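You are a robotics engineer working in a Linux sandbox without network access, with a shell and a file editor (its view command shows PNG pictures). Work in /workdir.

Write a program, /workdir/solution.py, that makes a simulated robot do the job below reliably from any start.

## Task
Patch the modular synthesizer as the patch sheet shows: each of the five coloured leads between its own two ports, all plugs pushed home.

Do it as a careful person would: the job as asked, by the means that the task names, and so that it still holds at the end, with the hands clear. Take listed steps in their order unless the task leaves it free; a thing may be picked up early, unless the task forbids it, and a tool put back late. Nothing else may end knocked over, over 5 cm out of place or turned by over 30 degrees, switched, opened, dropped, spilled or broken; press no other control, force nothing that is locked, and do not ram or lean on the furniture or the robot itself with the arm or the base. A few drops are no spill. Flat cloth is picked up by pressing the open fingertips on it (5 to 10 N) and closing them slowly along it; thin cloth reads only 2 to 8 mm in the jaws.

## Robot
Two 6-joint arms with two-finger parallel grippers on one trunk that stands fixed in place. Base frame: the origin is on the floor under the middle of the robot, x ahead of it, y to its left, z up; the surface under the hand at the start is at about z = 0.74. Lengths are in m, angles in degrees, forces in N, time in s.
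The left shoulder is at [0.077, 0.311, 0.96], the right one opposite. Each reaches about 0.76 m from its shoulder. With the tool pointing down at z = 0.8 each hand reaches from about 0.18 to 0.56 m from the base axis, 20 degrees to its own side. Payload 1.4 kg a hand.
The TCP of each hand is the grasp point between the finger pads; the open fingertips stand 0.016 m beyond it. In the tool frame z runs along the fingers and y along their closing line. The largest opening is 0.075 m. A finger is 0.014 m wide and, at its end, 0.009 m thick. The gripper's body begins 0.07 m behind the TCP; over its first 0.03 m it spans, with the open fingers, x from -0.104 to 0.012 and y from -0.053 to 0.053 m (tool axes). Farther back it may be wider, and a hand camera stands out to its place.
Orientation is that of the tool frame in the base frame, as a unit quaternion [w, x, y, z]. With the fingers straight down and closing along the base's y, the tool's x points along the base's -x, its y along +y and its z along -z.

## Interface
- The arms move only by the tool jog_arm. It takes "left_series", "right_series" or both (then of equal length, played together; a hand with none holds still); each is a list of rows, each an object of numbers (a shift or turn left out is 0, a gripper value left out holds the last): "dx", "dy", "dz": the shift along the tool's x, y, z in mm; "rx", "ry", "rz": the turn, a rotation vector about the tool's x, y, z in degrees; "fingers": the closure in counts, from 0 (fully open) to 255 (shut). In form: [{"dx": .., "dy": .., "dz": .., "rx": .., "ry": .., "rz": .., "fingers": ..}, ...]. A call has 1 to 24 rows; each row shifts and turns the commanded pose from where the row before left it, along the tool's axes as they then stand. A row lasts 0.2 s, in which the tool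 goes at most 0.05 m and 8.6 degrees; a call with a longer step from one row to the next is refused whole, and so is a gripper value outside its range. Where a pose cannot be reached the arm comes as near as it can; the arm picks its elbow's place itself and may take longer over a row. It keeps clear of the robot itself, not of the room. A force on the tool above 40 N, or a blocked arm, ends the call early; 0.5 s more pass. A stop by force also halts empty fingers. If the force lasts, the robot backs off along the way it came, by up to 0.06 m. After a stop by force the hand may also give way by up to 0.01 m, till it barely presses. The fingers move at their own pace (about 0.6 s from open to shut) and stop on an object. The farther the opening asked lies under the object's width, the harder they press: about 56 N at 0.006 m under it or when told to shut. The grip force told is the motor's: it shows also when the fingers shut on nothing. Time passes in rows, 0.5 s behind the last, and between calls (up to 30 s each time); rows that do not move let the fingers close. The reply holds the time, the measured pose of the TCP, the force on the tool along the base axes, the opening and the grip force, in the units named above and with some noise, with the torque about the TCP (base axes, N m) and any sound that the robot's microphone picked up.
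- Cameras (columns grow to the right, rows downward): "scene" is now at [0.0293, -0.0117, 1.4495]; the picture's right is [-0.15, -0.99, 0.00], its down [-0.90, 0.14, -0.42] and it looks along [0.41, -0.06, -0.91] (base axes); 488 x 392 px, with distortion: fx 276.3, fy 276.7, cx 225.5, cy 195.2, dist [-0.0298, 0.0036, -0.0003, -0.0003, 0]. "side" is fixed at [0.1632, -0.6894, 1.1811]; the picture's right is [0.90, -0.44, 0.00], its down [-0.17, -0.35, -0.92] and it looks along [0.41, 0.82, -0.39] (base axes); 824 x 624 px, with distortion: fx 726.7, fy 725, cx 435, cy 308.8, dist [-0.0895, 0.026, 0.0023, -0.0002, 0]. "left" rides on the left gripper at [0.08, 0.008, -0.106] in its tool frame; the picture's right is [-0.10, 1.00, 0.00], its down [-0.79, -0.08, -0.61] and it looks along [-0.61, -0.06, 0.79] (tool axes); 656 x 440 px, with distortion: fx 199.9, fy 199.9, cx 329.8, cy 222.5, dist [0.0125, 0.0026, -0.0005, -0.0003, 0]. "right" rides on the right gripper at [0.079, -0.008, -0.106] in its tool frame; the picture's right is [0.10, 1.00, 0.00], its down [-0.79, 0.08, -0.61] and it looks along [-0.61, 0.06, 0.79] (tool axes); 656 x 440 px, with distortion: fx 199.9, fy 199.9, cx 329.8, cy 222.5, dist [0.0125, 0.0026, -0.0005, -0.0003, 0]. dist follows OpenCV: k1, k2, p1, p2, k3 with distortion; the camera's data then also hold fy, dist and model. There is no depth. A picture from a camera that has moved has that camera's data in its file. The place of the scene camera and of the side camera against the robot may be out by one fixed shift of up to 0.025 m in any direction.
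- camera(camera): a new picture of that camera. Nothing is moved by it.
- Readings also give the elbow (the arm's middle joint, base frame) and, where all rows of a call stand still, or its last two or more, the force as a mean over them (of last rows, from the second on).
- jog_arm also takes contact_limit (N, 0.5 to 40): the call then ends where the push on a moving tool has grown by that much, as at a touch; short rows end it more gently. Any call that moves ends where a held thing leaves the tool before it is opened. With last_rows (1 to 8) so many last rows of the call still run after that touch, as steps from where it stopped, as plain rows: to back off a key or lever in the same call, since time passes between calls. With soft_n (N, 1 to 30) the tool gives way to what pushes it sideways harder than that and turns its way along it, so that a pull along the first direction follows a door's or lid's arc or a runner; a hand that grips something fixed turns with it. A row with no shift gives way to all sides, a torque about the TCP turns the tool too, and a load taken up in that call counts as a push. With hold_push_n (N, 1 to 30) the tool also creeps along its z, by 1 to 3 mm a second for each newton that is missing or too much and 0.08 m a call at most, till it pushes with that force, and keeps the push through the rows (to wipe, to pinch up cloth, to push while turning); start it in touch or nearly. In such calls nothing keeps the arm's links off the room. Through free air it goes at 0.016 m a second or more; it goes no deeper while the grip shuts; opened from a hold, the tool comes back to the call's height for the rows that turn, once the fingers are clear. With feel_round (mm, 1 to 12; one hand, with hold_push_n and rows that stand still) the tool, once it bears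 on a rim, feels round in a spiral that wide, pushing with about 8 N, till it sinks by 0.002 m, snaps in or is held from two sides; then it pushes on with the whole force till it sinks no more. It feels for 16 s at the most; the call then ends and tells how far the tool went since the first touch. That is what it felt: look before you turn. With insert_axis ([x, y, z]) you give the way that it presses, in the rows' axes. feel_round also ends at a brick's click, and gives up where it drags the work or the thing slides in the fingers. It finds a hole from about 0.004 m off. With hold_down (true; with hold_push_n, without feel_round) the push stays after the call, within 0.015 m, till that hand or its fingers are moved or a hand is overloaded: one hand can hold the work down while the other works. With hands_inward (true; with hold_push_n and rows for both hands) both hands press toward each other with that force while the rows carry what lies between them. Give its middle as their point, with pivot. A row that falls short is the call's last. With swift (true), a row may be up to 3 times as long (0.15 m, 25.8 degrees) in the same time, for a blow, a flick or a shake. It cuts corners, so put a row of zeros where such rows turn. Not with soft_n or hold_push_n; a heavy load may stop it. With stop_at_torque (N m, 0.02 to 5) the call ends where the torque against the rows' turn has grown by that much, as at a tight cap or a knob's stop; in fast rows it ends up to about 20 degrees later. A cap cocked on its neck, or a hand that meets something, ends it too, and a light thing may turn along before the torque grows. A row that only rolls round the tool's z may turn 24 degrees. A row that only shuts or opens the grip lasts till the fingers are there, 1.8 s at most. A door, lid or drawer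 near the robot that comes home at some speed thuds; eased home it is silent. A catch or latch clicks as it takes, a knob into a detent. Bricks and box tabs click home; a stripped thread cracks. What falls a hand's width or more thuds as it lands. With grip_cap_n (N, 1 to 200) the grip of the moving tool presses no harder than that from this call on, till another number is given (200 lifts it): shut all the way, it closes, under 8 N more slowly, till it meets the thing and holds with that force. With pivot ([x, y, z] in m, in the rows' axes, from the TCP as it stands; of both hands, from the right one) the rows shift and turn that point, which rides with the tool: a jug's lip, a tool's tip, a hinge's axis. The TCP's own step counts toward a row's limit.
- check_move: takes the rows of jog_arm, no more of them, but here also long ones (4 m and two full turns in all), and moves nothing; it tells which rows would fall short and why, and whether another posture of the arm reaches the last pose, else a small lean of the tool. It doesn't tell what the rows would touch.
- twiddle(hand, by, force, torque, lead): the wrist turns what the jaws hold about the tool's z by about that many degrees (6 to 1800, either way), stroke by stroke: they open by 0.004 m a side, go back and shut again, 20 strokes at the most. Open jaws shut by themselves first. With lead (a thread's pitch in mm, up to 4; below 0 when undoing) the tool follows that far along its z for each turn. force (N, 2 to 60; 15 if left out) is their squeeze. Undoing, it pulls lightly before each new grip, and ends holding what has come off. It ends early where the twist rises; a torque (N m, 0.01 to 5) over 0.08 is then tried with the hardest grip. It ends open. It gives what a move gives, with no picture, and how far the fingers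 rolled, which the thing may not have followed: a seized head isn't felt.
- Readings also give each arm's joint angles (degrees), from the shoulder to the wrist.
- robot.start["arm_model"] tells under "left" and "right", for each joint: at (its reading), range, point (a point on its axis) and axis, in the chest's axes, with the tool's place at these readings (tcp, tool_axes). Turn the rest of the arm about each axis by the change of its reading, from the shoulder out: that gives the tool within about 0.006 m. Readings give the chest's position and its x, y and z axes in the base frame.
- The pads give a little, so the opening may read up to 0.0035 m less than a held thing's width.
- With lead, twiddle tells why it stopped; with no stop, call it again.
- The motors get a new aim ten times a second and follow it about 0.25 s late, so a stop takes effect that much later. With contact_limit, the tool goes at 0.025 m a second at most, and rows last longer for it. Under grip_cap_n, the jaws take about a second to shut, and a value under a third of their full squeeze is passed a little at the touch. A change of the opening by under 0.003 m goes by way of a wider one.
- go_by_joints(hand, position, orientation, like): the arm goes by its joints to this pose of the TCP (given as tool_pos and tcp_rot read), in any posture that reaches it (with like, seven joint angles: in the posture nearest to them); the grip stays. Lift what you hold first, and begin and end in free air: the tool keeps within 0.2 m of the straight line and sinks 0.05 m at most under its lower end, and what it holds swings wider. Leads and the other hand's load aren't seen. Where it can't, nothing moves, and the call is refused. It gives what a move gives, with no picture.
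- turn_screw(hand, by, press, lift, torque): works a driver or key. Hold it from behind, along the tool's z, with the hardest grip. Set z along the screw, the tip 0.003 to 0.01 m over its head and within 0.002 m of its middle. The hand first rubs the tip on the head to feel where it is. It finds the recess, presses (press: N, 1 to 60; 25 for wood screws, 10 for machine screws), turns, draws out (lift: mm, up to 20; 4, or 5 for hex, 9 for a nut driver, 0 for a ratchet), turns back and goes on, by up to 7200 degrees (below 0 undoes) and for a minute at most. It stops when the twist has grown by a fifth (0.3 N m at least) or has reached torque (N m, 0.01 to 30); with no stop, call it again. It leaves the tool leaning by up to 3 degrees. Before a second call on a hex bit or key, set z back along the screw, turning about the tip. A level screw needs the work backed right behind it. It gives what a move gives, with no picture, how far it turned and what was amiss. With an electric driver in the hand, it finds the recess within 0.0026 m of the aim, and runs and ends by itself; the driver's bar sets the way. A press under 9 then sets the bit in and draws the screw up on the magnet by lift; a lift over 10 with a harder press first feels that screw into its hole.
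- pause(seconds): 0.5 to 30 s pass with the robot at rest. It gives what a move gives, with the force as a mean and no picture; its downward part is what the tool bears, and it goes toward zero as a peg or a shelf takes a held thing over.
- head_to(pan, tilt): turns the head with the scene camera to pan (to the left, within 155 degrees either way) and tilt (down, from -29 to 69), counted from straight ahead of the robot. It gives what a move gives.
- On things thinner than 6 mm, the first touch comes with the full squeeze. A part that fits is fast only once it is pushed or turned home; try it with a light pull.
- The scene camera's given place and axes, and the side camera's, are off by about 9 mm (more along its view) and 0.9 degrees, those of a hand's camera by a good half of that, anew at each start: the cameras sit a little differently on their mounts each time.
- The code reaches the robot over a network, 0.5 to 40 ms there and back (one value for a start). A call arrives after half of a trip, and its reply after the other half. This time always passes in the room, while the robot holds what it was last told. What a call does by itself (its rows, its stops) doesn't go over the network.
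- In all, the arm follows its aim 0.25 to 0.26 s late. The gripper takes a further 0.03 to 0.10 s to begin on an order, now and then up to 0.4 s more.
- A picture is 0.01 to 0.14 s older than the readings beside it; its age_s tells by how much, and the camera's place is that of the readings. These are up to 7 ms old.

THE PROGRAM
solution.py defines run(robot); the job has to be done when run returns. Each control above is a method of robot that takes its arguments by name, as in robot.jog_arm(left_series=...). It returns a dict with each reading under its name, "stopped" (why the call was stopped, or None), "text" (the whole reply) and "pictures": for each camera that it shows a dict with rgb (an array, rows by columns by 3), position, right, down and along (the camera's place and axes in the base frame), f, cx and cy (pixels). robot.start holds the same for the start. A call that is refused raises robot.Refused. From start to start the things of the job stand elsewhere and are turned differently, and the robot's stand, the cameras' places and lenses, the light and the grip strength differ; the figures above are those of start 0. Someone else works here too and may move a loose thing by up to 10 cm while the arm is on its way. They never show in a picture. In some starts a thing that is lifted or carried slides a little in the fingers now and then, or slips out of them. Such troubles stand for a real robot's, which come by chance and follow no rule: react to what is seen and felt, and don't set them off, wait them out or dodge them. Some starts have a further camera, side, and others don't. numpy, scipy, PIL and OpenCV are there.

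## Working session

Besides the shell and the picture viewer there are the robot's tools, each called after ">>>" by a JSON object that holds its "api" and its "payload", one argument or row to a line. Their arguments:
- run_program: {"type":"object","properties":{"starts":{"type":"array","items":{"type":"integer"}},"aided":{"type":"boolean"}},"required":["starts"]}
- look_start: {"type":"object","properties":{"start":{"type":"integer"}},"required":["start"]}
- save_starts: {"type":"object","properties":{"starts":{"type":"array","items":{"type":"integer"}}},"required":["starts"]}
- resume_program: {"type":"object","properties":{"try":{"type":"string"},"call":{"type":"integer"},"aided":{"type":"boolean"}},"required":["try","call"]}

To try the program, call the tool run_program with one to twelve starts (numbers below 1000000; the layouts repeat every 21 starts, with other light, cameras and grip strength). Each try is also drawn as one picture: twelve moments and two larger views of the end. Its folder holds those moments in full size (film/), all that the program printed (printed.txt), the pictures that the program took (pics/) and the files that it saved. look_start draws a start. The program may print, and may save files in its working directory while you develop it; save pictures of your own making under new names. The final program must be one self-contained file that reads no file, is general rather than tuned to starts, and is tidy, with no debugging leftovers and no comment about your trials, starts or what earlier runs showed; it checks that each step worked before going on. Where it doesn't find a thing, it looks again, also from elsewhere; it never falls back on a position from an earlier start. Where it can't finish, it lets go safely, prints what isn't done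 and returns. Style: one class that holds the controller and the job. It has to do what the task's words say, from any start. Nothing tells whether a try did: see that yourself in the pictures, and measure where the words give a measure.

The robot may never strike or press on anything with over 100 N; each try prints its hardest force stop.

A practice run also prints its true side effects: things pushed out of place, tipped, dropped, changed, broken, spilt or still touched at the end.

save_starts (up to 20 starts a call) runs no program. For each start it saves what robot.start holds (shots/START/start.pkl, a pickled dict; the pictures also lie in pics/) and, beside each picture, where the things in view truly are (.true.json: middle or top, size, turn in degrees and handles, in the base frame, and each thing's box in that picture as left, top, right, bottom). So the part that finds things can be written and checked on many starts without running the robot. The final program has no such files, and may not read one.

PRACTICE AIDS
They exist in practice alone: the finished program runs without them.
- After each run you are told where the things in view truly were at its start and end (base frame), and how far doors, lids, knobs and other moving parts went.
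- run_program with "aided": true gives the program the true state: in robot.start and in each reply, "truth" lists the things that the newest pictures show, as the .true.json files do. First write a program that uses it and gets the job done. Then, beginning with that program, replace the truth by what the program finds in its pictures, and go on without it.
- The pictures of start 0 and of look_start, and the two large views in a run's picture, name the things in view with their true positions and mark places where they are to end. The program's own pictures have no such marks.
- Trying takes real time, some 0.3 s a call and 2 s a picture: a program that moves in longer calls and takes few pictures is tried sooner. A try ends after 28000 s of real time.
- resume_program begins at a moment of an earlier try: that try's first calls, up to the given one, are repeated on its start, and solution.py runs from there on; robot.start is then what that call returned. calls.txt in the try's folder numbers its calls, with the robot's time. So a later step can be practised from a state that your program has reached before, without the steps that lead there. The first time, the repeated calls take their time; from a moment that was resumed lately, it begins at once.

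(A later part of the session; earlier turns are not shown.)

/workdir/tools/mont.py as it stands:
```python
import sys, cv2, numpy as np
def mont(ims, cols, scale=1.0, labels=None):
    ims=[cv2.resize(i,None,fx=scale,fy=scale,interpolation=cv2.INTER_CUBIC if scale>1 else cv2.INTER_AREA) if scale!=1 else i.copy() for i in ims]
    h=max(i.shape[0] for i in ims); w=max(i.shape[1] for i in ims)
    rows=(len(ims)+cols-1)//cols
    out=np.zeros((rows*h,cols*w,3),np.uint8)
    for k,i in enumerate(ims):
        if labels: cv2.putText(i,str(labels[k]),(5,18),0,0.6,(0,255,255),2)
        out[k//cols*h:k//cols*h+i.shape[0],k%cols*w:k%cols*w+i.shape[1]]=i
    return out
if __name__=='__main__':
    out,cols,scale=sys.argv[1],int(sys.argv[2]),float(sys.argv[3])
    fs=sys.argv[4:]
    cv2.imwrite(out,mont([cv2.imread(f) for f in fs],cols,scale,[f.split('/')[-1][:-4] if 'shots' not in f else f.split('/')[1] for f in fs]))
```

View /workdir/v/a.png

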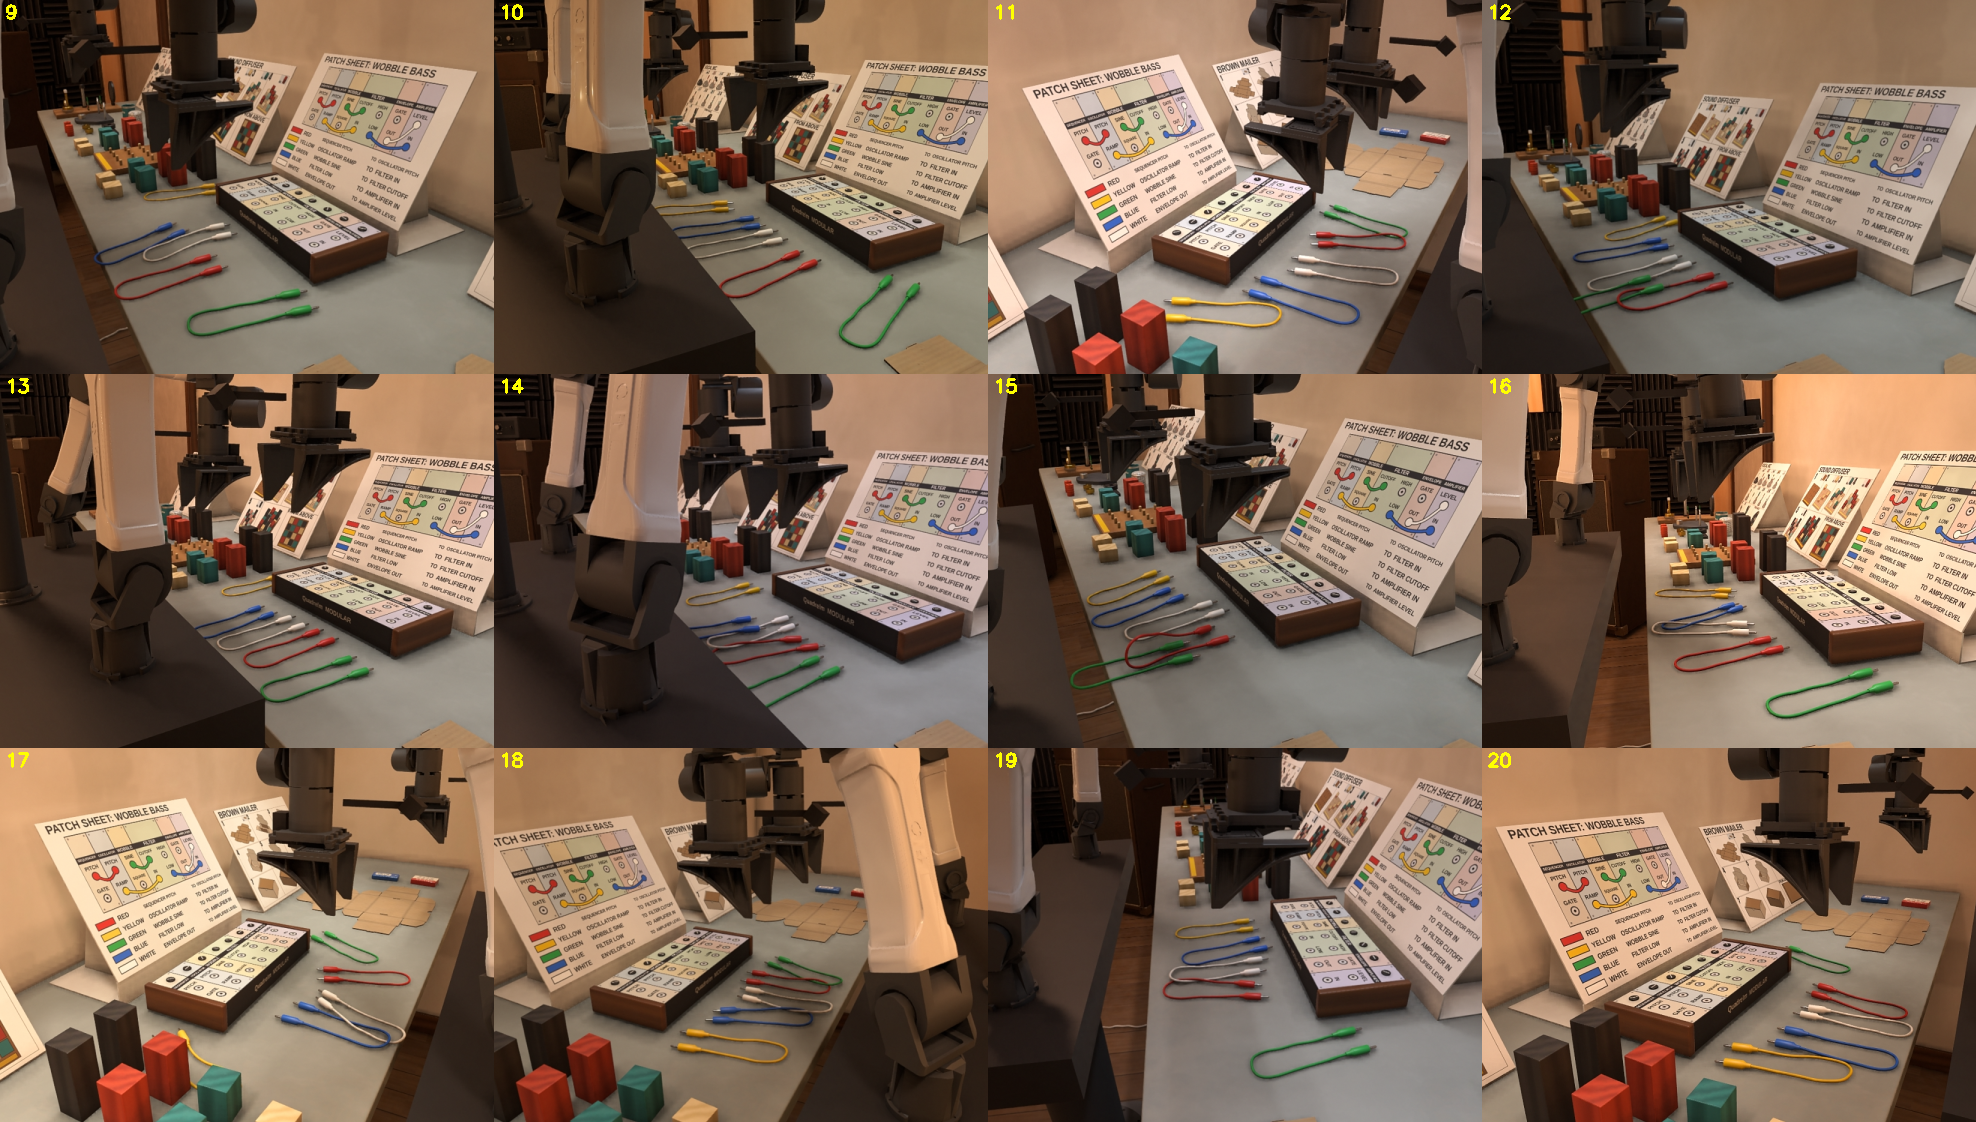

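```bash
cd /workdir; python3 - <<'E'
import cv2, numpy as np
a=cv2.imread('shots/3/pics/000_side.png')
b=cv2.imread('shots/2/pics/000_side.png')
c=cv2.imread('shots/0/pics/000_side.png')
import sys; sys.path.insert(0,'tools')
from mont import mont
cv2.imwrite('v/a.png',mont([a[60:400,0:400],a[230:570,220:620],b[0:340,150:550],c[0:340,200:600]],2,2.2))
E
```

```text
(no output)
```

View /workdir/v/a.png

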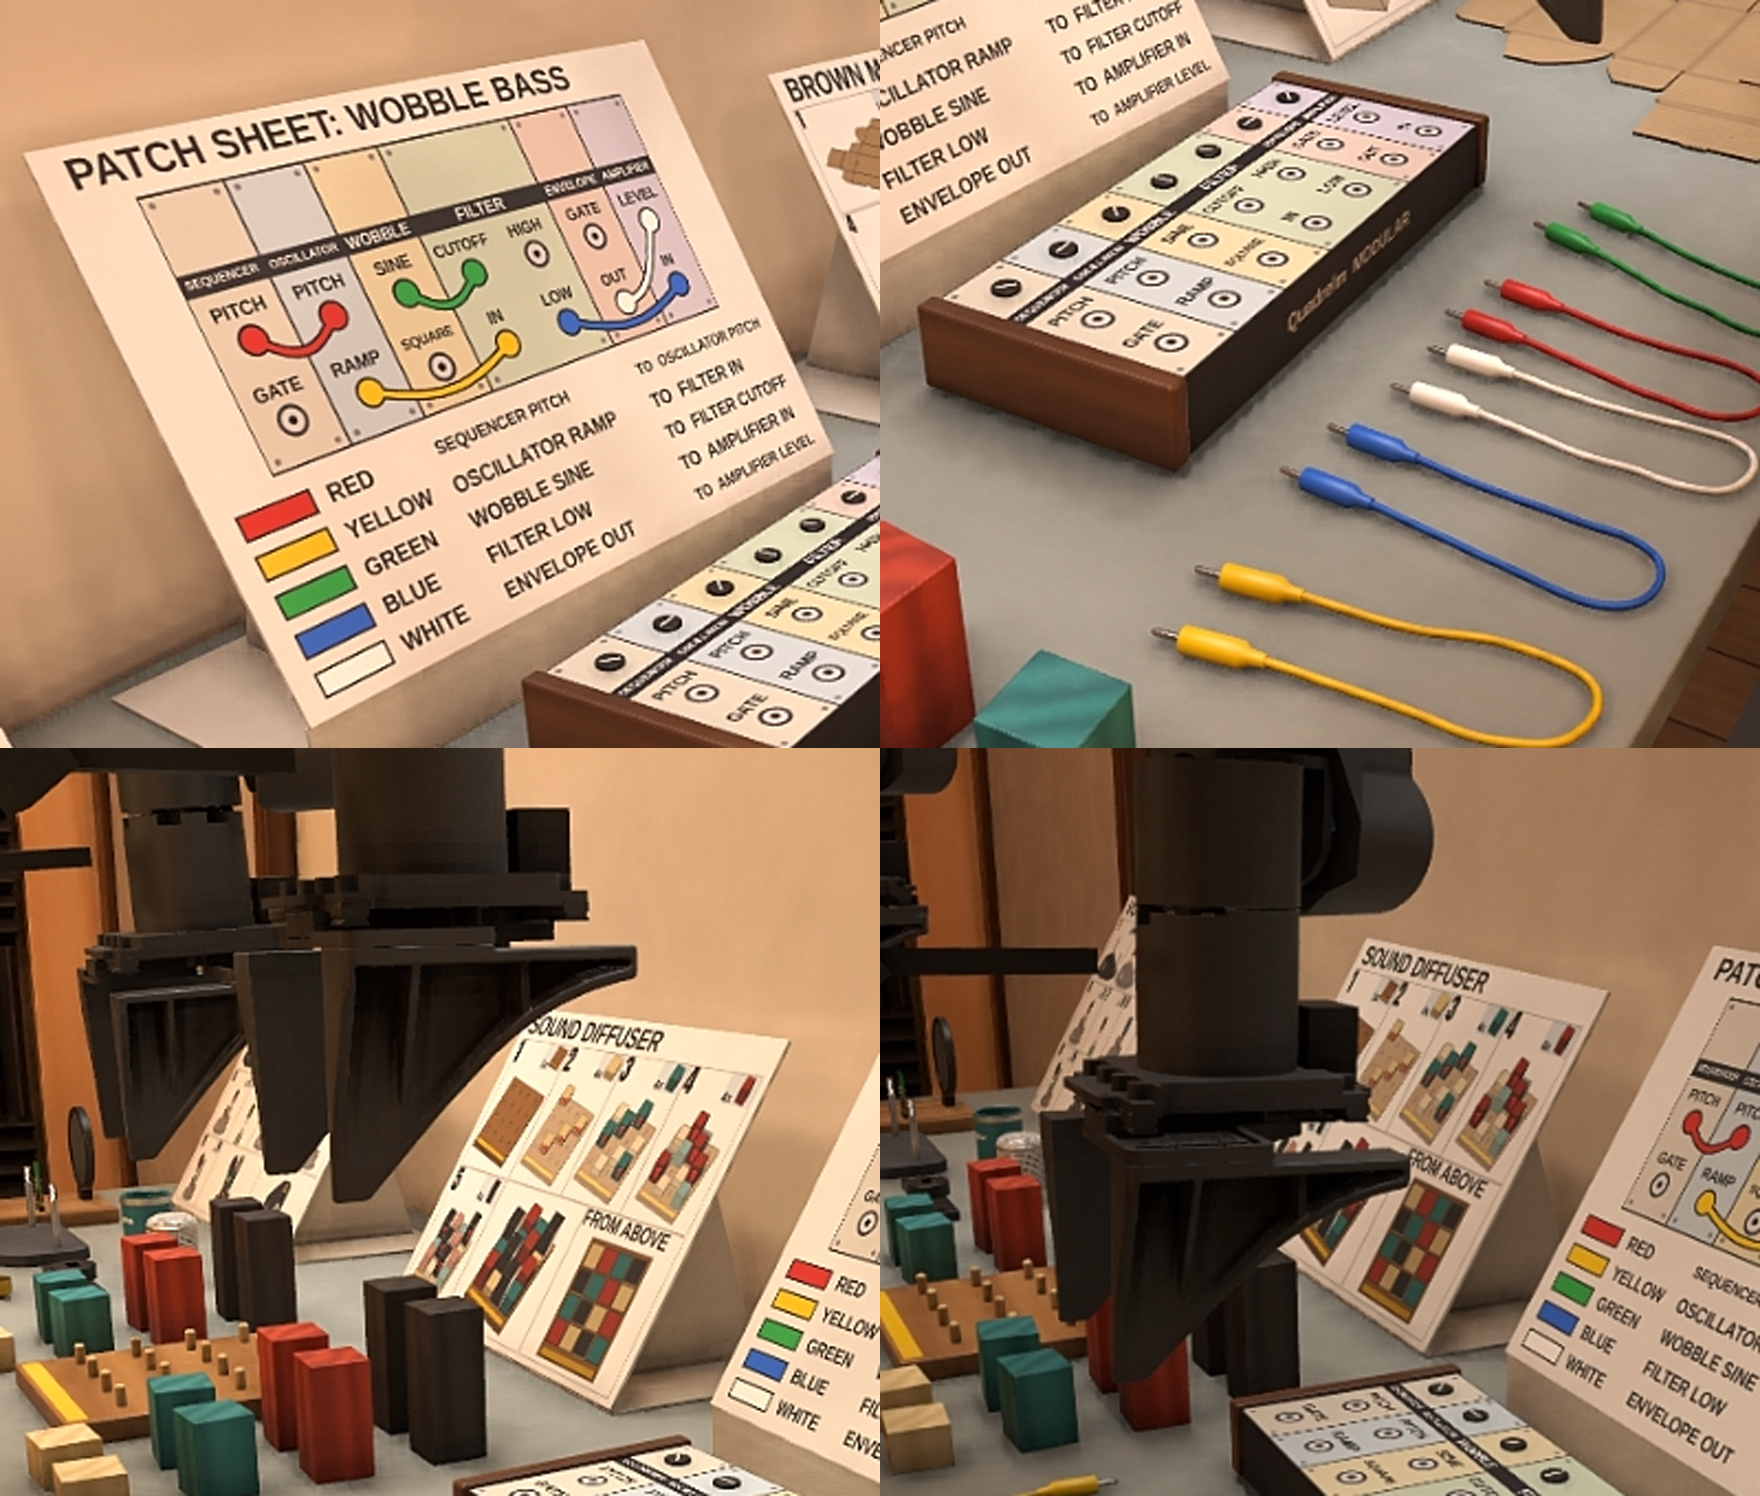

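```bash
cd /workdir; cat > tools/kin.py <<'E'
import numpy as np, pickle
from scipy.spatial.transform import Rotation as Ro
from scipy.optimize import least_squares
def rot(axis,deg): return Ro.from_rotvec(np.asarray(axis,float)/np.linalg.norm(axis)*np.radians(deg)).as_matrix()
X,Y,Z=np.eye(3)
DOWN=np.array([[-1,0,0],[0,1,0],[0,0,-1.]])
class Arm:
    def __init__(s,start,side):
        m=start['arm_model'][side]; k=[0,1,3,4,5,6]
        s.at=np.array(m['at'])[k]; s.rng=np.array(m['range'])[k]
        c=np.array(start['chest position'])
        s.pt=np.array(m['point'])[k]+c; s.ax=np.array(m['axis'])[k]; s.ax/=np.linalg.norm(s.ax,axis=1)[:,None]
        s.tcp=np.array(m['tcp'])+c; s.R=np.array(m['tool_axes']).T
        u,_,v=np.linalg.svd(s.R); s.R=u@v
    def fk(s,q,full=False):
        R=np.eye(3); t=np.zeros(3); P=[];A=[]
        for i in range(6):
            P.append(R@s.pt[i]+t); A.append(R@s.ax[i])
            a=s.ax[i]; th=np.radians(q[i]-s.at[i]); K=np.array([[0,-a[2],a[1]],[a[2],0,-a[0]],[-a[1],a[0],0]])
            r=np.eye(3)+np.sin(th)*K+(1-np.cos(th))*K@K
            t=R@(s.pt[i]-r@s.pt[i])+t; R=R@r
        if full: return R@s.tcp+t,R@s.R,np.array(P),np.array(A)
        return R@s.tcp+t,R@s.R
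    def ik(s,p,R,q0=None,it=60):
        q=np.array(s.at if q0 is None else q0,float)
        for _ in range(it):
            pp,RR,P,A=s.fk(q,True)
            e=np.r_[p-pp,0.2*Ro.from_matrix(R@RR.T).as_rotvec()]
            if np.linalg.norm(e)<1e-5: break
            J=np.vstack([np.cross(A,pp-P).T,0.2*A.T])
            d=np.degrees(np.linalg.solve(J.T@J+1e-5*np.eye(6),J.T@e))
            d*=min(1,20/np.abs(d).max())
            q=np.clip(q+d,s.rng[:,0],s.rng[:,1])
        return q,np.linalg.norm(e)
    def margin(s,q): return np.minimum(q-s.rng[:,0],s.rng[:,1]-q).min()
def tool(yaw,pitch):
    "yaw: azimuth of the tool's -x; pitch>0: fingers lean toward that azimuth"
    return rot(Z,yaw)@rot(Y,-pitch)@DOWN
E
python3 - <<'E'
import sys; sys.path.insert(0,'tools')
from kin import *
np.set_printoptions(precision=0,suppress=True,linewidth=200)
st=pickle.load(open('shots/0/start.pkl','rb'))
A=Arm(st,'right')
def best(p,R):
    b=None
    for q0 in ([30,40,80,60,90,0],[30,40,80,0,90,100],[30,40,80,0,90,-100],[30,40,80,30,140,60],[30,40,80,30,40,-60]):
        q,e=A.ik(p,R,q0)
        if e<1e-3 and (b is None or A.margin(q)>A.margin(b)): b=q
    return b
for p in ([0.5,-0.12,0.805],[0.5,0.0,0.805],[0.5,0.12,0.805]):
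  print('insert at',p)
  for pitch in (0,-15,-30,-45,-55):
    print(pitch,' '.join(f"{yaw}:{A.margin(b):.0f}" if (b:=best(np.array(p),tool(yaw,pitch))) is not None else f"{yaw}:--" for yaw in range(-120,241,20)))
for p in ([0.39,-0.15,0.75],[0.39,0.0,0.75],[0.39,0.15,0.75],[0.53,-0.25,0.75]):
  print('grasp at',p)
  for pitch in (-45,-30,0,30,45):
    print(pitch,' '.join(f"{yaw}:{A.margin(b):.0f}" if (b:=best(np.array(p),tool(yaw,pitch))) is not None else f"{yaw}:--" for yaw in range(-120,241,20)))
E
```

```text
insert at [0.5, -0.12, 0.805]
0 -120:-- -100:0 -80:21 -60:26 -40:22 -20:18 0:15 20:13 40:14 60:17 80:21 100:25 120:26 140:5 160:-- 180:-- 200:-- 220:-- 240:--
-15 -120:-- -100:5 -80:26 -60:20 -40:-- -20:-- 0:-- 20:-- 40:-- 60:-- 80:-- 100:16 120:31 140:10 160:-- 180:-- 200:-- 220:-- 240:--
-30 -120:-- -100:7 -80:31 -60:9 -40:-- -20:-- 0:-- 20:-- 40:-- 60:-- 80:-- 100:-- 120:30 140:13 160:-- 180:-- 200:-- 220:-- 240:--
-45 -120:-- -100:8 -80:34 -60:-- -40:-- -20:-- 0:-- 20:-- 40:-- 60:-- 80:-- 100:-- 120:26 140:14 160:-- 180:-- 200:-- 220:-- 240:--
-55 -120:-- -100:6 -80:31 -60:-- -40:-- -20:-- 0:-- 20:-- 40:-- 60:-- 80:-- 100:-- 120:20 140:14 160:-- 180:-- 200:-- 220:-- 240:--
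insert at [0.5, 0.0, 0.805]
0 -120:-- -100:-- -80:8 -60:-- -40:-- -20:-- 0:-- 20:-- 40:-- 60:-- 80:-- 100:-- 120:-- 140:11 160:-- 180:-- 200:-- 220:-- 240:--
-15 -120:-- -100:-- -80:12 -60:-- -40:-- -20:-- 0:-- 20:-- 40:-- 60:-- 80:-- 100:-- 120:-- 140:21 160:-- 180:-- 200:-- 220:-- 240:--
-30 -120:-- -100:-- -80:15 -60:-- -40:-- -20:-- 0:-- 20:-- 40:-- 60:-- 80:-- 100:-- 120:-- 140:25 160:1 180:-- 200:-- 220:-- 240:--
-45 -120:-- -100:-- -80:16 -60:-- -40:-- -20:-- 0:-- 20:-- 40:-- 60:-- 80:-- 100:-- 120:-- 140:28 160:0 180:-- 200:-- 220:-- 240:--
-55 -120:-- -100:-- -80:16 -60:-- -40:-- -20:-- 0:-- 20:-- 40:-- 60:-- 80:-- 100:-- 120:-- 140:28 160:-- 180:-- 200:-- 220:-- 240:--
insert at [0.5, 0.12, 0.805]
0 -120:-- -100:-- -80:-- -60:-- -40:-- -20:-- 0:-- 20:-- 40:-- 60:-- 80:-- 100:-- 120:-- 140:-- 160:-- 180:-- 200:-- 220:-- 240:--
-15 -120:-- -100:-- -80:-- -60:-- -40:-- -20:-- 0:-- 20:-- 40:-- 60:-- 80:-- 100:-- 120:-- 140:-- 160:-- 180:-- 200:-- 220:-- 240:--
-30 -120:-- -100:-- -80:2 -60:-- -40:-- -20:-- 0:-- 20:-- 40:-- 60:-- 80:-- 100:-- 120:-- 140:-- 160:-- 180:-- 200:-- 220:-- 240:--
-45 -120:-- -100:-- -80:0 -60:-- -40:-- -20:-- 0:-- 20:-- 40:-- 60:-- 80:-- 100:-- 120:-- 140:-- 160:-- 180:-- 200:-- 220:-- 240:--
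-55 -120:-- -100:-- -80:-- -60:-- -40:-- -20:-- 0:-- 20:-- 40:-- 60:-- 80:-- 100:-- 120:-- 140:-- 160:9 180:-- 200:-- 220:-- 240:--
grasp at [0.39, -0.15, 0.75]
-45 -120:-- -100:13 -80:41 -60:32 -40:9 -20:-- 0:-- 20:-- 40:-- 60:-- 80:-- 100:21 120:46 140:26 160:-- 180:-- 200:-- 220:-- 240:--
-30 -120:-- -100:10 -80:34 -60:43 -40:27 -20:14 0:4 20:-- 40:1 60:9 80:21 100:36 120:43 140:21 160:-- 180:-- 200:-- 220:-- 240:--
0 -120:-- -100:-- -80:20 -60:40 -40:53 -20:52 0:50 20:50 40:50 60:51 80:52 100:49 120:29 140:9 160:-- 180:-- 200:-- 220:-- 240:--
30 -120:-- -100:-- -80:4 -60:26 -40:49 -20:49 0:44 20:42 40:43 60:46 80:53 100:37 120:14 140:-- 160:-- 180:-- 200:-- 220:-- 240:--
45 -120:-- -100:-- -80:-- -60:17 -40:44 -20:39 0:31 20:28 40:29 60:35 80:46 100:29 120:3 140:-- 160:-- 180:-- 200:-- 220:-- 240:--
grasp at [0.39, 0.0, 0.75]
-45 -120:-- -100:-- -80:9 -60:38 -40:9 -20:-- 0:-- 20:-- 40:-- 60:-- 80:-- 100:-- 120:-- 140:38 160:16 180:-- 200:-- 220:-- 240:--
-30 -120:-- -100:-- -80:8 -60:32 -40:25 -20:-- 0:-- 20:-- 40:-- 60:-- 80:-- 100:-- 120:20 140:37 160:14 180:-- 200:-- 220:-- 240:--
0 -120:-- -100:-- -80:1 -60:21 -40:41 -20:38 0:36 20:34 40:33 60:33 80:35 100:38 120:40 140:26 160:6 180:-- 200:-- 220:-- 240:--
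30 -120:-- -100:-- -80:-- -60:8 -40:30 -20:53 0:67 20:67 40:65 60:66 80:69 100:59 120:36 140:13 160:-- 180:-- 200:-- 220:-- 240:--
45 -120:-- -100:-- -80:-- -60:-- -40:23 -20:45 0:55 20:52 40:49 60:51 80:58 100:47 120:30 140:3 160:-- 180:-- 200:-- 220:-- 240:--
grasp at [0.39, 0.15, 0.75]
-45 -120:-- -100:-- -80:-- -60:16 -40:-- -20:-- 0:-- 20:-- 40:-- 60:-- 80:-- 100:-- 120:-- 140:-- 160:14 180:-- 200:-- 220:-- 240:--
-30 -120:-- -100:-- -80:-- -60:15 -40:-- -20:-- 0:-- 20:-- 40:-- 60:-- 80:-- 100:-- 120:-- 140:-- 160:20 180:0 200:-- 220:-- 240:--
0 -120:-- -100:-- -80:-- -60:-- -40:-- -20:-- 0:-- 20:-- 40:-- 60:-- 80:-- 100:-- 120:-- 140:-- 160:-- 180:-- 200:-- 220:-- 240:--
30 -120:-- -100:-- -80:-- -60:-- -40:-- -20:-- 0:44 20:54 40:57 60:58 80:56 100:50 120:30 140:-- 160:-- 180:-- 200:-- 220:-- 240:--
45 -120:-- -100:-- -80:-- -60:-- -40:-- -20:26 0:50 20:61 40:64 60:65 80:63 100:53 120:44 140:-- 160:-- 180:-- 200:-- 220:-- 240:--
grasp at [0.53, -0.25, 0.75]
-45 -120:2 -100:31 -80:5 -60:-- -40:-- -20:-- 0:-- 20:-- 40:-- 60:-- 80:-- 100:25 120:20 140:-- 160:-- 180:-- 200:-- 220:-- 240:2
-30 -120:3 -100:27 -80:22 -60:-- -40:-- -20:-- 0:-- 20:-- 40:-- 60:-- 80:-- 100:33 120:17 140:-- 160:-- 180:-- 200:-- 220:-- 240:3
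0 -120:-- -100:17 -80:36 -60:32 -40:29 -20:26 0:24 20:25 40:27 60:30 80:34 100:29 120:9 140:-- 160:-- 180:-- 200:-- 220:-- 240:--
30 -120:-- -100:4 -80:26 -60:49 -40:65 -20:73 0:73 20:74 40:70 60:63 80:40 100:17 120:-- 140:-- 160:-- 180:-- 200:-- 220:-- 240:--
45 -120:-- -100:-- -80:19 -60:45 -40:53 -20:60 0:56 20:57 40:60 60:49 80:36 100:8 120:-- 140:-- 160:-- 180:-- 200:-- 220:-- 240:--
```

```bash
cd /workdir; cat > solution.py <<'E'
import numpy as np, time, os
from scipy.spatial.transform import Rotation as Ro
def run(robot):
    print(os.getcwd(), os.listdir('.'), [a for a in dir(robot) if not a.startswith('_')])
    def show(tag,r):
        print(tag, r['time'], r['right_tool_pos'], r['right_tcp_rot'], r['right_force'], r['right_width'], r['stopped'], list(r.get('pictures',{})))
    t=time.time()
    r=robot.jog_arm(right_series=[{}]); print(r['text']); print([k for k in r]); show('zero',r)
    for i in range(3): r=robot.jog_arm(right_series=[{'dx':0}]); show('zero',r)
    print('wall',time.time()-t)
    r=robot.jog_arm(right_series=[{'dz':30}]*3); show('down90',r)
    for i in range(2): r=robot.jog_arm(right_series=[{'dx':0}]); show('zero',r)
    r=robot.jog_arm(right_series=[{'dx':-30}]*3); show('fwd90',r)
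    for i in range(2): r=robot.jog_arm(right_series=[{'dx':0}]); show('zero',r)
    for i in range(8): r=robot.jog_arm(right_series=[{'dy':1}]); show('y+1',r)
    for i in range(8): r=robot.jog_arm(right_series=[{'dy':-1}]); show('y-1',r)
    for i in range(8): r=robot.jog_arm(right_series=[{'dx':1}]); show('x+1',r)
    for i in range(8): r=robot.jog_arm(right_series=[{'dz':-1}]); show('z-1',r)
    print('wall',time.time()-t)
    r=robot.pause(seconds=2); show('pause',r)
    r=robot.camera(camera='right'); print(r['text']); print([k for k in r]); 
    print('wall',time.time()-t)
    r=robot.check_move(right_series=[{'dx':-300}]); print(r)
    print(r.get('truth'))
E
```

```text
(no output)
```

>>> {"api": "run_program", "payload": {
  "starts": [1],
  "aided": true
}}

```text
start 1: the program ran to its end; ended at 34 s after 45 calls; force stops 0; side effects: none; picture: runs/003_start1/film.png
truly, at the start (base frame, m): red synth lead middle [0.304, -0.059, 0.743]; red plug middle [0.4, -0.043, 0.746], turned -93.0 degrees; red plug middle [0.398, -0.085, 0.746], turned -93.0 degrees; yellow synth lead middle [0.39, 0.304, 0.743]; yellow plug middle [0.488, 0.304, 0.746], turned -103.0 degrees; yellow plug middle [0.479, 0.263, 0.746], turned -103.0 degrees; green synth lead middle [0.453, -0.21, 0.743]; green plug middle [0.551, -0.203, 0.746], turned -98.0 degrees; green plug middle [0.545, -0.245, 0.746], turned -98.0 degrees; blue synth lead middle [0.302, 0.119, 0.743]; blue plug middle [0.395, 0.149, 0.746], turned -84.0 degrees; blue plug middle [0.399, 0.108, 0.746], turned -84.0 degrees; white synth lead middle [0.279, 0.039, 0.743]; white plug middle [0.371, 0.073, 0.746], turned -82.0 degrees; white plug middle [0.377, 0.031, 0.746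], turned -82.0 degrees; low block middle [0.305, 0.368, 0.755], turned -94.0 degrees
truly, at the end (base frame, m): red synth lead middle [0.304, -0.059, 0.743]; red plug middle [0.4, -0.043, 0.746], turned -93.0 degrees; red plug middle [0.398, -0.085, 0.746], turned -93.0 degrees; yellow synth lead middle [0.39, 0.304, 0.743]; yellow plug middle [0.488, 0.304, 0.746], turned -103.0 degrees; yellow plug middle [0.479, 0.263, 0.746], turned -103.0 degrees; green synth lead middle [0.453, -0.21, 0.743]; green plug middle [0.551, -0.203, 0.746], turned -98.0 degrees; green plug middle [0.545, -0.245, 0.746], turned -98.0 degrees; blue synth lead middle [0.302, 0.119, 0.743]; blue plug middle [0.395, 0.149, 0.746], turned -84.0 degrees; blue plug middle [0.399, 0.108, 0.746], turned -84.0 degrees; white synth lead middle [0.279, 0.039, 0.743]; white plug middle [0.371, 0.073, 0.746], turned -82.0 degrees; white plug middle [0.377, 0.031, 0.746], turned -82.0 degrees; modular synthesizer middle [0.556, 0.048, 0.766], turned -86.0 degrees
truly, parts that move: brown mailer left inner wall turns from 90 (shut) to 0 (open) degrees: -0 at the start, -0 to -0 on the way, -0 at the end

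[{'name': 'red synth lead', 'centre': [0.304, -0.059, 0.743], 'corners': [[0.25, -0.04, 0.742], [0.248, -0.073, 0.742], [0.375, -0.083, 0.745], [0.377, -0.042, 0.745]], 'top_z': 0.745}, {'name': 'red plug', 'centre': [0.4, -0.043, 0.746], 'size': [0.011, 0.011, 0.051], 'yaw': -93.0, 'tilt': 90, 'foot_top_z': [0.74, 0.751]}, {'name': 'red plug', 'centre': [0.398, -0.085, 0.746], 'size': [0.011, 0.011, 0.051], 'yaw': -93.0, 'tilt': 90, 'foot_top_z': [0.74, 0.751]}, {'name': 'yellow synth lead', 'centre': [0.39, 0.304, 0.743], 'corners': [[0.344, 0.334, 0.742], [0.333, 0.3, 0.742], [0.456, 0.268, 0.745], [0.465, 0.309, 0.745]], 'top_z': 0.745}, {'name': 'yellow plug', 'centre': [0.488, 0.304, 0.746], 'size': [0.011, 0.011, 0.051], 'yaw': -103.0, 'tilt': 90, 'foot_top_z': [0.74, 0.751]}, {'name': 'yellow plug', 'centre': [0.479, 0.263, 0.746], 'size': [0.011, 0.011, 0.051], 'yaw': -103.0, 'tilt': 90, 'foot_top_z': [0.74, 0.751]}, {'name': 'green synth lead', 'centre': [0.453, -0.21, 0.743], 'corners': [[0.4, -0.184, 0.742], [0.393, -0.221, 0.742], [0.521, -0.241, 0.745], [0.527, -0.2, 0.745]], 'top_z': 0.745}, {'name': 'green plug', 'centre': [0.551, -0.203, 0.746], 'size': [0.011, 0.011, 0.051], 'yaw': -98.0, 'tilt': 90, 'foot_top_z': [0.74, 0.751]}, {'name': 'green plug', 'centre': [0.545, -0.245, 0.746], 'size': [0.011, 0.011, 0.051], 'yaw': -98.0, 'tilt': 90, 'foot_top_z': [0.74, 0.751]}, {'name': 'blue synth lead', 'centre': [0.302, 0.119, 0.743], 'corners': [[0.371, 0.147, 0.745], [0.243, 0.131, 0.742], [0.249, 0.096, 0.742], [0.376, 0.105, 0.745]], 'top_z': 0.745}, {'name': 'blue plug', 'centre': [0.395, 0.149, 0.746], 'size': [0.011, 0.011, 0.051], 'yaw': -84.0, 'tilt': 90, 'foot_top_z': [0.74, 0.751]}, {'name': 'blue plug', 'centre': [0.399, 0.108, 0.746], 'size': [0.011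, 0.011, 0.051], 'yaw': -84.0, 'tilt': 90, 'foot_top_z': [0.74, 0.751]}, {'name': 'white synth lead', 'centre': [0.279, 0.039, 0.743], 'corners': [[0.348, 0.07, 0.745], [0.222, 0.049, 0.742], [0.225, 0.012, 0.742], [0.354, 0.028, 0.745]], 'top_z': 0.745}, {'name': 'white plug', 'centre': [0.371, 0.073, 0.746], 'size': [0.011, 0.011, 0.051], 'yaw': -82.0, 'tilt': 90, 'foot_top_z': [0.74, 0.751]}, {'name': 'white plug', 'centre': [0.377, 0.031, 0.746], 'size': [0.011, 0.011, 0.051], 'yaw': -82.0, 'tilt': 90, 'foot_top_z': [0.74, 0.751]}, {'name': 'modular synthesizer', 'centre': [0.556, 0.048, 0.766], 'size': [0.364, 0.156, 0.053], 'yaw': -86.0, 'tilt': 0, 'foot_top_z': [0.74, 0.793]}]
```

```bash
cd /workdir; ls runs/003_start1 runs/003_start1/*/ | head -60; cut -c1-260 runs/003_start1/printed.txt | head -100; head -5 runs/003_start1/calls.txt
```

```text
runs/003_start1:
calls.txt
film
film.png
pics
printed.txt
solution.py

runs/003_start1/film/:
00_0s.png
01_6s.png
02_6s.png
03_11s.png
04_16s.png
05_16s.png
06_21s.png
07_21s.png
08_26s.png
09_31s.png
10_31s.png
11_34s.png

runs/003_start1/pics/:
000_left.json
000_left.png
000_right.json
000_right.png
000_scene.json
000_scene.png
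000_side.json
000_side.png
050_right.json
050_right.png
/workdir/runs/003_start1 ['.link', 'solution.py', 'printed.txt', 'pics'] ['Refused', 'start']
time: 0.8
left_tool_pos: [0.2945, 0.1572, 0.9772]
left_tcp_rot: [0.0, 0.0, 1.0, -0.004]
left_force: [-0.1, 1.0, 0.3]
left_mean force: [0.42, -0.14, -0.19]
left_moment: [-0.02, 0.01, 0.01]
left_width: 0.075
left_grasp_force: 0.1
left_joint angles: [26.9, 8.7, 0.0, 95.9, 75.2, 89.6, 26.9]
left_elbow: [0.1144, 0.2724, 1.2224]
right_tool_pos: [0.3145, -0.1107, 0.9769]
right_tcp_rot: [0.0, -0.001, 1.0, 0.004]
right_force: [0.4, -0.8, -0.7]
right_mean force: [0.33, -0.31, -0.08]
right_moment: [0.01, 0.03, 0.03]
right_width: 0.0749
right_grasp_force: 0.1
right_joint angles: [32.2, 17.7, 0.0, 84.7, 77.4, 89.7, 32.1]
right_elbow: [0.1454, -0.2481, 1.2117]
right joints allow a turn about the tool's z of: [80.0, -160.0]
chest position: [0.0003, -0.0001, 0.9599]
chest axes: [[1.0, 0.0, 0.0], [0.0, 1.0, 0.0], [0.0, 0.0, 1.0]]
head pan, tilt: [4.2, 62.1]
['stopped', 'text', 'time', 'left_tool_pos', 'left_tcp_rot', 'left_force', 'left_mean force', 'left_moment', 'left_width', 'left_grasp_force', 'left_joint angles', 'left_elbow', 'right_tool_pos', 'right_tcp_rot', 'right_force', 'right_mean force', 'right_momen
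zero 0.8 [0.3145, -0.1107, 0.9769] [0.0, -0.001, 1.0, 0.004] [0.4, -0.8, -0.7] 0.0749 None []
zero 1.5 [0.3145, -0.1107, 0.9769] [0.0, -0.001, 1.0, 0.004] [0.8, 0.1, -0.2] 0.0749 None []
zero 2.2 [0.3145, -0.1107, 0.9769] [0.0, -0.001, 1.0, 0.004] [-0.1, 0.1, 0.0] 0.0749 None []
zero 3.0 [0.3145, -0.1107, 0.9769] [0.0, -0.001, 1.0, 0.004] [0.8, -0.7, -0.7] 0.0749 None []
wall 3.0101826190948486
down90 4.1 [0.3153, -0.1089, 0.89] [0.003, -0.001, 1.0, 0.005] [2.7, 1.7, 2.2] 0.0749 None []
zero 4.8 [0.3154, -0.1094, 0.89] [0.003, -0.001, 1.0, 0.005] [0.9, 1.2, 1.1] 0.0749 None []
zero 5.5 [0.3153, -0.1094, 0.89] [0.003, -0.001, 1.0, 0.005] [0.6, 0.2, 0.6] 0.0749 None []
fwd90 6.6 [0.4024, -0.1097, 0.8871] [0.003, -0.001, 1.0, 0.004] [-7.5, -3.4, -1.3] 0.0749 None []
zero 7.4 [0.4026, -0.1095, 0.8873] [0.003, -0.001, 1.0, 0.004] [-3.9, -1.6, -0.8] 0.0749 None []
zero 8.1 [0.4026, -0.1095, 0.8873] [0.003, -0.001, 1.0, 0.004] [-3.5, -0.9, -1.6] 0.0749 None []
y+1 8.8 [0.4036, -0.1089, 0.887] [0.003, -0.001, 1.0, 0.003] [-2.0, -1.2, -0.9] 0.0749 None []
y+1 9.5 [0.404, -0.1091, 0.888] [0.002, -0.001, 1.0, 0.003] [-9.0, -3.5, -2.0] 0.0749 None []
y+1 10.2 [0.4042, -0.1078, 0.8878] [0.003, -0.002, 1.0, 0.003] [-2.9, -1.2, 0.2] 0.0749 None []
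y+1 10.9 [0.4044, -0.1068, 0.8875] [0.002, -0.002, 1.0, 0.003] [-2.9, -0.7, -0.4] 0.0749 None []
y+1 11.7 [0.4047, -0.106, 0.8884] [0.002, -0.002, 1.0, 0.003] [-2.5, -1.4, -0.6] 0.0749 None []
y+1 12.4 [0.4052, -0.1053, 0.8883] [0.002, -0.002, 1.0, 0.003] [-3.2, -1.7, -0.2] 0.0749 None []
y+1 13.1 [0.4053, -0.1038, 0.8882] [0.002, -0.002, 1.0, 0.003] [-4.8, -2.6, -1.3] 0.0749 None []
y+1 13.8 [0.4058, -0.1034, 0.8882] [0.002, -0.002, 1.0, 0.003] [-2.5, -0.9, -0.5] 0.0749 None []
y-1 14.5 [0.4061, -0.1035, 0.8882] [0.003, -0.002, 1.0, 0.004] [-0.7, -0.5, -0.5] 0.0749 None []
y-1 15.2 [0.4062, -0.1038, 0.8882] [0.003, -0.002, 1.0, 0.003] [0.1, 0.2, 0.0] 0.0749 None []
y-1 16.0 [0.405, -0.1049, 0.887] [0.0, -0.001, 1.0, 0.003] [1.2, 0.6, 0.6] 0.0749 None []
y-1 16.7 [0.4052, -0.1057, 0.8868] [0.0, -0.001, 1.0, 0.003] [1.3, 0.7, 0.6] 0.0749 None []
y-1 17.4 [0.4041, -0.107, 0.886] [-0.002, 0.0, 1.0, 0.002] [2.8, 1.7, 0.1] 0.0749 None []
y-1 18.1 [0.4045, -0.1073, 0.8857] [-0.002, -0.001, 1.0, 0.002] [3.7, 2.0, 0.7] 0.0749 None []
y-1 18.9 [0.4037, -0.1088, 0.8849] [-0.003, -0.001, 1.0, 0.001] [-5.9, -2.1, -1.3] 0.0749 None []
y-1 19.7 [0.4039, -0.1086, 0.8851] [-0.003, -0.001, 1.0, 0.001] [1.7, 2.8, -0.1] 0.0749 None []
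x+1 20.4 [0.403, -0.1091, 0.8843] [-0.003, -0.001, 1.0, 0.001] [6.8, 3.7, 0.6] 0.0749 None []
x+1 21.1 [0.4022, -0.1092, 0.8844] [-0.004, -0.001, 1.0, 0.001] [2.8, 1.4, -0.2] 0.0749 None []
x+1 21.8 [0.4001, -0.1093, 0.8848] [-0.004, -0.002, 1.0, 0.001] [-0.6, 0.6, -0.6] 0.0749 None []
x+1 22.5 [0.4002, -0.1094, 0.8848] [-0.004, -0.001, 1.0, 0.001] [2.5, 0.3, 0.6] 0.0749 None []
x+1 23.3 [0.3991, -0.1097, 0.8852] [-0.003, -0.002, 1.0, 0.001] [1.9, 1.5, -0.1] 0.0749 None []
x+1 24.0 [0.3991, -0.1097, 0.8852] [-0.003, -0.002, 1.0, 0.001] [1.9, 1.4, 0.7] 0.0749 None []
x+1 24.7 [0.3981, -0.1102, 0.8854] [-0.003, -0.002, 1.0, 0.001] [2.3, 1.9, -0.4] 0.0749 None []
x+1 25.4 [0.3962, -0.1112, 0.8851] [-0.003, -0.002, 1.0, 0.002] [6.7, 4.0, 0.5] 0.0749 None []
z-1 26.2 [0.3954, -0.1109, 0.8847] [-0.004, -0.002, 1.0, 0.001] [-5.3, -2.7, -1.0] 0.0749 None []
z-1 26.9 [0.3956, -0.111, 0.8851] [-0.003, -0.002, 1.0, 0.001] [-0.3, 0.0, -1.9] 0.0749 None []
z-1 27.7 [0.3955, -0.1113, 0.8853] [-0.004, -0.002, 1.0, 0.001] [-1.5, -1.9, -2.0] 0.0749 None []
z-1 28.4 [0.3957, -0.111, 0.8862] [-0.003, -0.002, 1.0, 0.001] [0.8, -0.3, -1.3] 0.0749 None []
z-1 29.1 [0.3956, -0.1112, 0.8872] [-0.004, -0.002, 1.0, 0.001] [0.1, 0.0, -1.0] 0.0749 None []
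z-1 29.8 [0.3954, -0.111, 0.888] [-0.004, -0.002, 1.0, 0.0] [0.5, 0.9, -1.6] 0.0749 None []
z-1 30.5 [0.3953, -0.1111, 0.8891] [-0.004, -0.002, 1.0, 0.001] [0.3, -0.6, -0.4] 0.0749 None []
z-1 31.3 [0.3954, -0.1108, 0.8904] [-0.004, -0.002, 1.0, 0.0] [-0.1, -0.3, -1.0] 0.0749 None []
wall 33.839435338974
pause 33.8 [0.3955, -0.1108, 0.8905] [-0.004, -0.002, 1.0, 0.001] [0.4, -0.4, -1.1] 0.0749 None []
taken
['stopped', 'text', 'taken', 'truth', 'pictures']
wall 37.78787660598755
{'stopped': None, 'text': 'right hand would fall short: row 1 (row 1: joint 4 at its end (1 is at the shoulder); short by 0.216 m and 0.0 degrees; no clear posture reaches the last pose from here)', 'right hand would fall short': 'row 1 (row 1: joint 4 at its 
[{'name': 'red synth lead', 'centre': [0.304, -0.059, 0.743], 'corners': [[0.25, -0.04, 0.742], [0.248, -0.073, 0.742], [0.375, -0.083, 0.745], [0.377, -0.042, 0.745]], 'top_z': 0.745}, {'name': 'red plug', 'centre': [0.4, -0.043, 0.746], 'size': [0.011, 0.011
1 0.8 s jog_arm
2 1.5 s jog_arm
3 2.2 s jog_arm
4 3.0 s jog_arm
5 4.1 s jog_arm
```

```bash
cd /workdir; cat > tools/dev.py <<'E'
import numpy as np, pickle, cv2
from scipy.spatial.transform import Rotation as Ro
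np.set_printoptions(precision=4,suppress=True,linewidth=200)
X,Y,Z=np.eye(3)
DOWN=np.array([[-1,0,0],[0,1,0],[0,0,-1.]])
def rot(axis,deg): return Ro.from_rotvec(np.asarray(axis,float)/np.linalg.norm(axis)*np.radians(deg)).as_matrix()
def tool(yaw,pitch): return rot(Z,yaw)@rot(Y,-pitch)@DOWN
class Dev:
    def __init__(s,robot):
        s.robot=robot; s.r=robot.start; s.n=0; s.truth=robot.start.get('truth')
    def pose(s,h):
        w,x,y,z=s.r[h+'_tcp_rot']
        return np.array(s.r[h+'_tool_pos']),Ro.from_quat([x,y,z,w]).as_matrix()
    def rows(s,p0,R0,poses):
        out=[]
        for p,R in poses:
            d=R0.T@(p-p0)*1000; v=Ro.from_matrix(R0.T@R).as_rotvec(degrees=True)
            out.append(dict(zip(('dx','dy','dz','rx','ry','rz'),map(float,np.r_[d,v])))); p0,R0=p,R
        return out
    def jog(s,h,rows,**kw):
        for i in range(0,len(rows),24):
            s.r=s.robot.jog_arm(**{h+'_series':rows[i:i+24]},**kw)
            if s.r['stopped']: print('  STOP',s.r['stopped']); break
        for l in s.r['text'].split('\n'):
            if not l.startswith(('time','left_','right_','chest','head')) and 'joints allow' not in l: print('  >',l)
        return s.r
    def move(s,h,p=None,R=None,step=0.03,turn=6,fingers=None,fix=0,**kw):
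        for k in range(fix+1):
            p0,R0=s.pose(h)
            p=p0 if p is None else np.array(p,float); R=R0 if R is None else R
            v=Ro.from_matrix(R@R0.T).as_rotvec()
            n=int(max(1,np.ceil(np.linalg.norm(p-p0)/step),np.ceil(np.degrees(np.linalg.norm(v))/turn)))
            rows=s.rows(p0,R0,[(p0+(p-p0)*t,Ro.from_rotvec(v*t).as_matrix()@R0) for t in np.arange(1,n+1)/n])
            if fingers is not None: rows[0]['fingers']=fingers
            s.jog(h,rows,**kw)
        return s.r
    def grip(s,h,c,**kw): return s.jog(h,[{'fingers':c}],**kw)
    def show(s,h,tag=''):
        p,R=s.pose(h)
        print(f"{tag} t={s.r['time']} {h} p={p} z={R[:,2].round(2)} F={s.r[h+'_force']} w={s.r[h+'_width']} g={s.r[h+'_grasp_force']} q={s.r[h+'_joint angles']}")
    def pic(s,cam,tag=None):
        r=s.robot.camera(camera=cam); P=dict(r['pictures'][cam]); s.truth=r.get('truth')
        P['truth']=s.truth; P['read']={k:v for k,v in s.r.items() if k not in('pictures','text','truth')}
        name=f"{s.n:03d}_{cam}_{tag or ''}"; s.n+=1
        cv2.imwrite(name+'.png',P['rgb'][...,::-1]); pickle.dump({k:v for k,v in P.items() if k!='rgb'},open(name+'.pkl','wb'))
        return P
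    def plugs(s,col):
        return [t for t in s.truth if t['name']==col+' plug']
E
cat > e1.py <<'E'
def run(robot):
    d=Dev(robot)
    d.move('left',[0.35,0.35,0.98],tool(0,0)); d.move('right',[0.35,-0.35,0.98],tool(0,0))
    d.pic('scene','clear')
    robot.head_to(pan=0,tilt=55); d.pic('scene','clear55')
    for i,(p,yaw,pitch) in enumerate([([0.45,-0.05,0.95],10,10),([0.52,-0.05,0.90],10,15),([0.55,0.03,0.88],10,25),([0.55,0.10,0.88],10,35),([0.56,-0.08,0.86],0,15),([0.40,-0.05,0.83],0,0)]):
        d.move('right',p,tool(yaw,pitch),fix=1); d.show('right'); d.pic('right',str(i)); 
        if i in(2,5): d.pic('side',str(i))
    d.move('right',[0.40,-0.05,0.90],tool(0,0),fingers=255)
    d.move('left',[0.40,0.10,0.90],tool(-90,40),fix=1); d.show('left'); d.pic('left','sidev'); d.pic('right','closed'); d.pic('side')
E
cat tools/dev.py e1.py > solution.py
```

```text
(no output)
```

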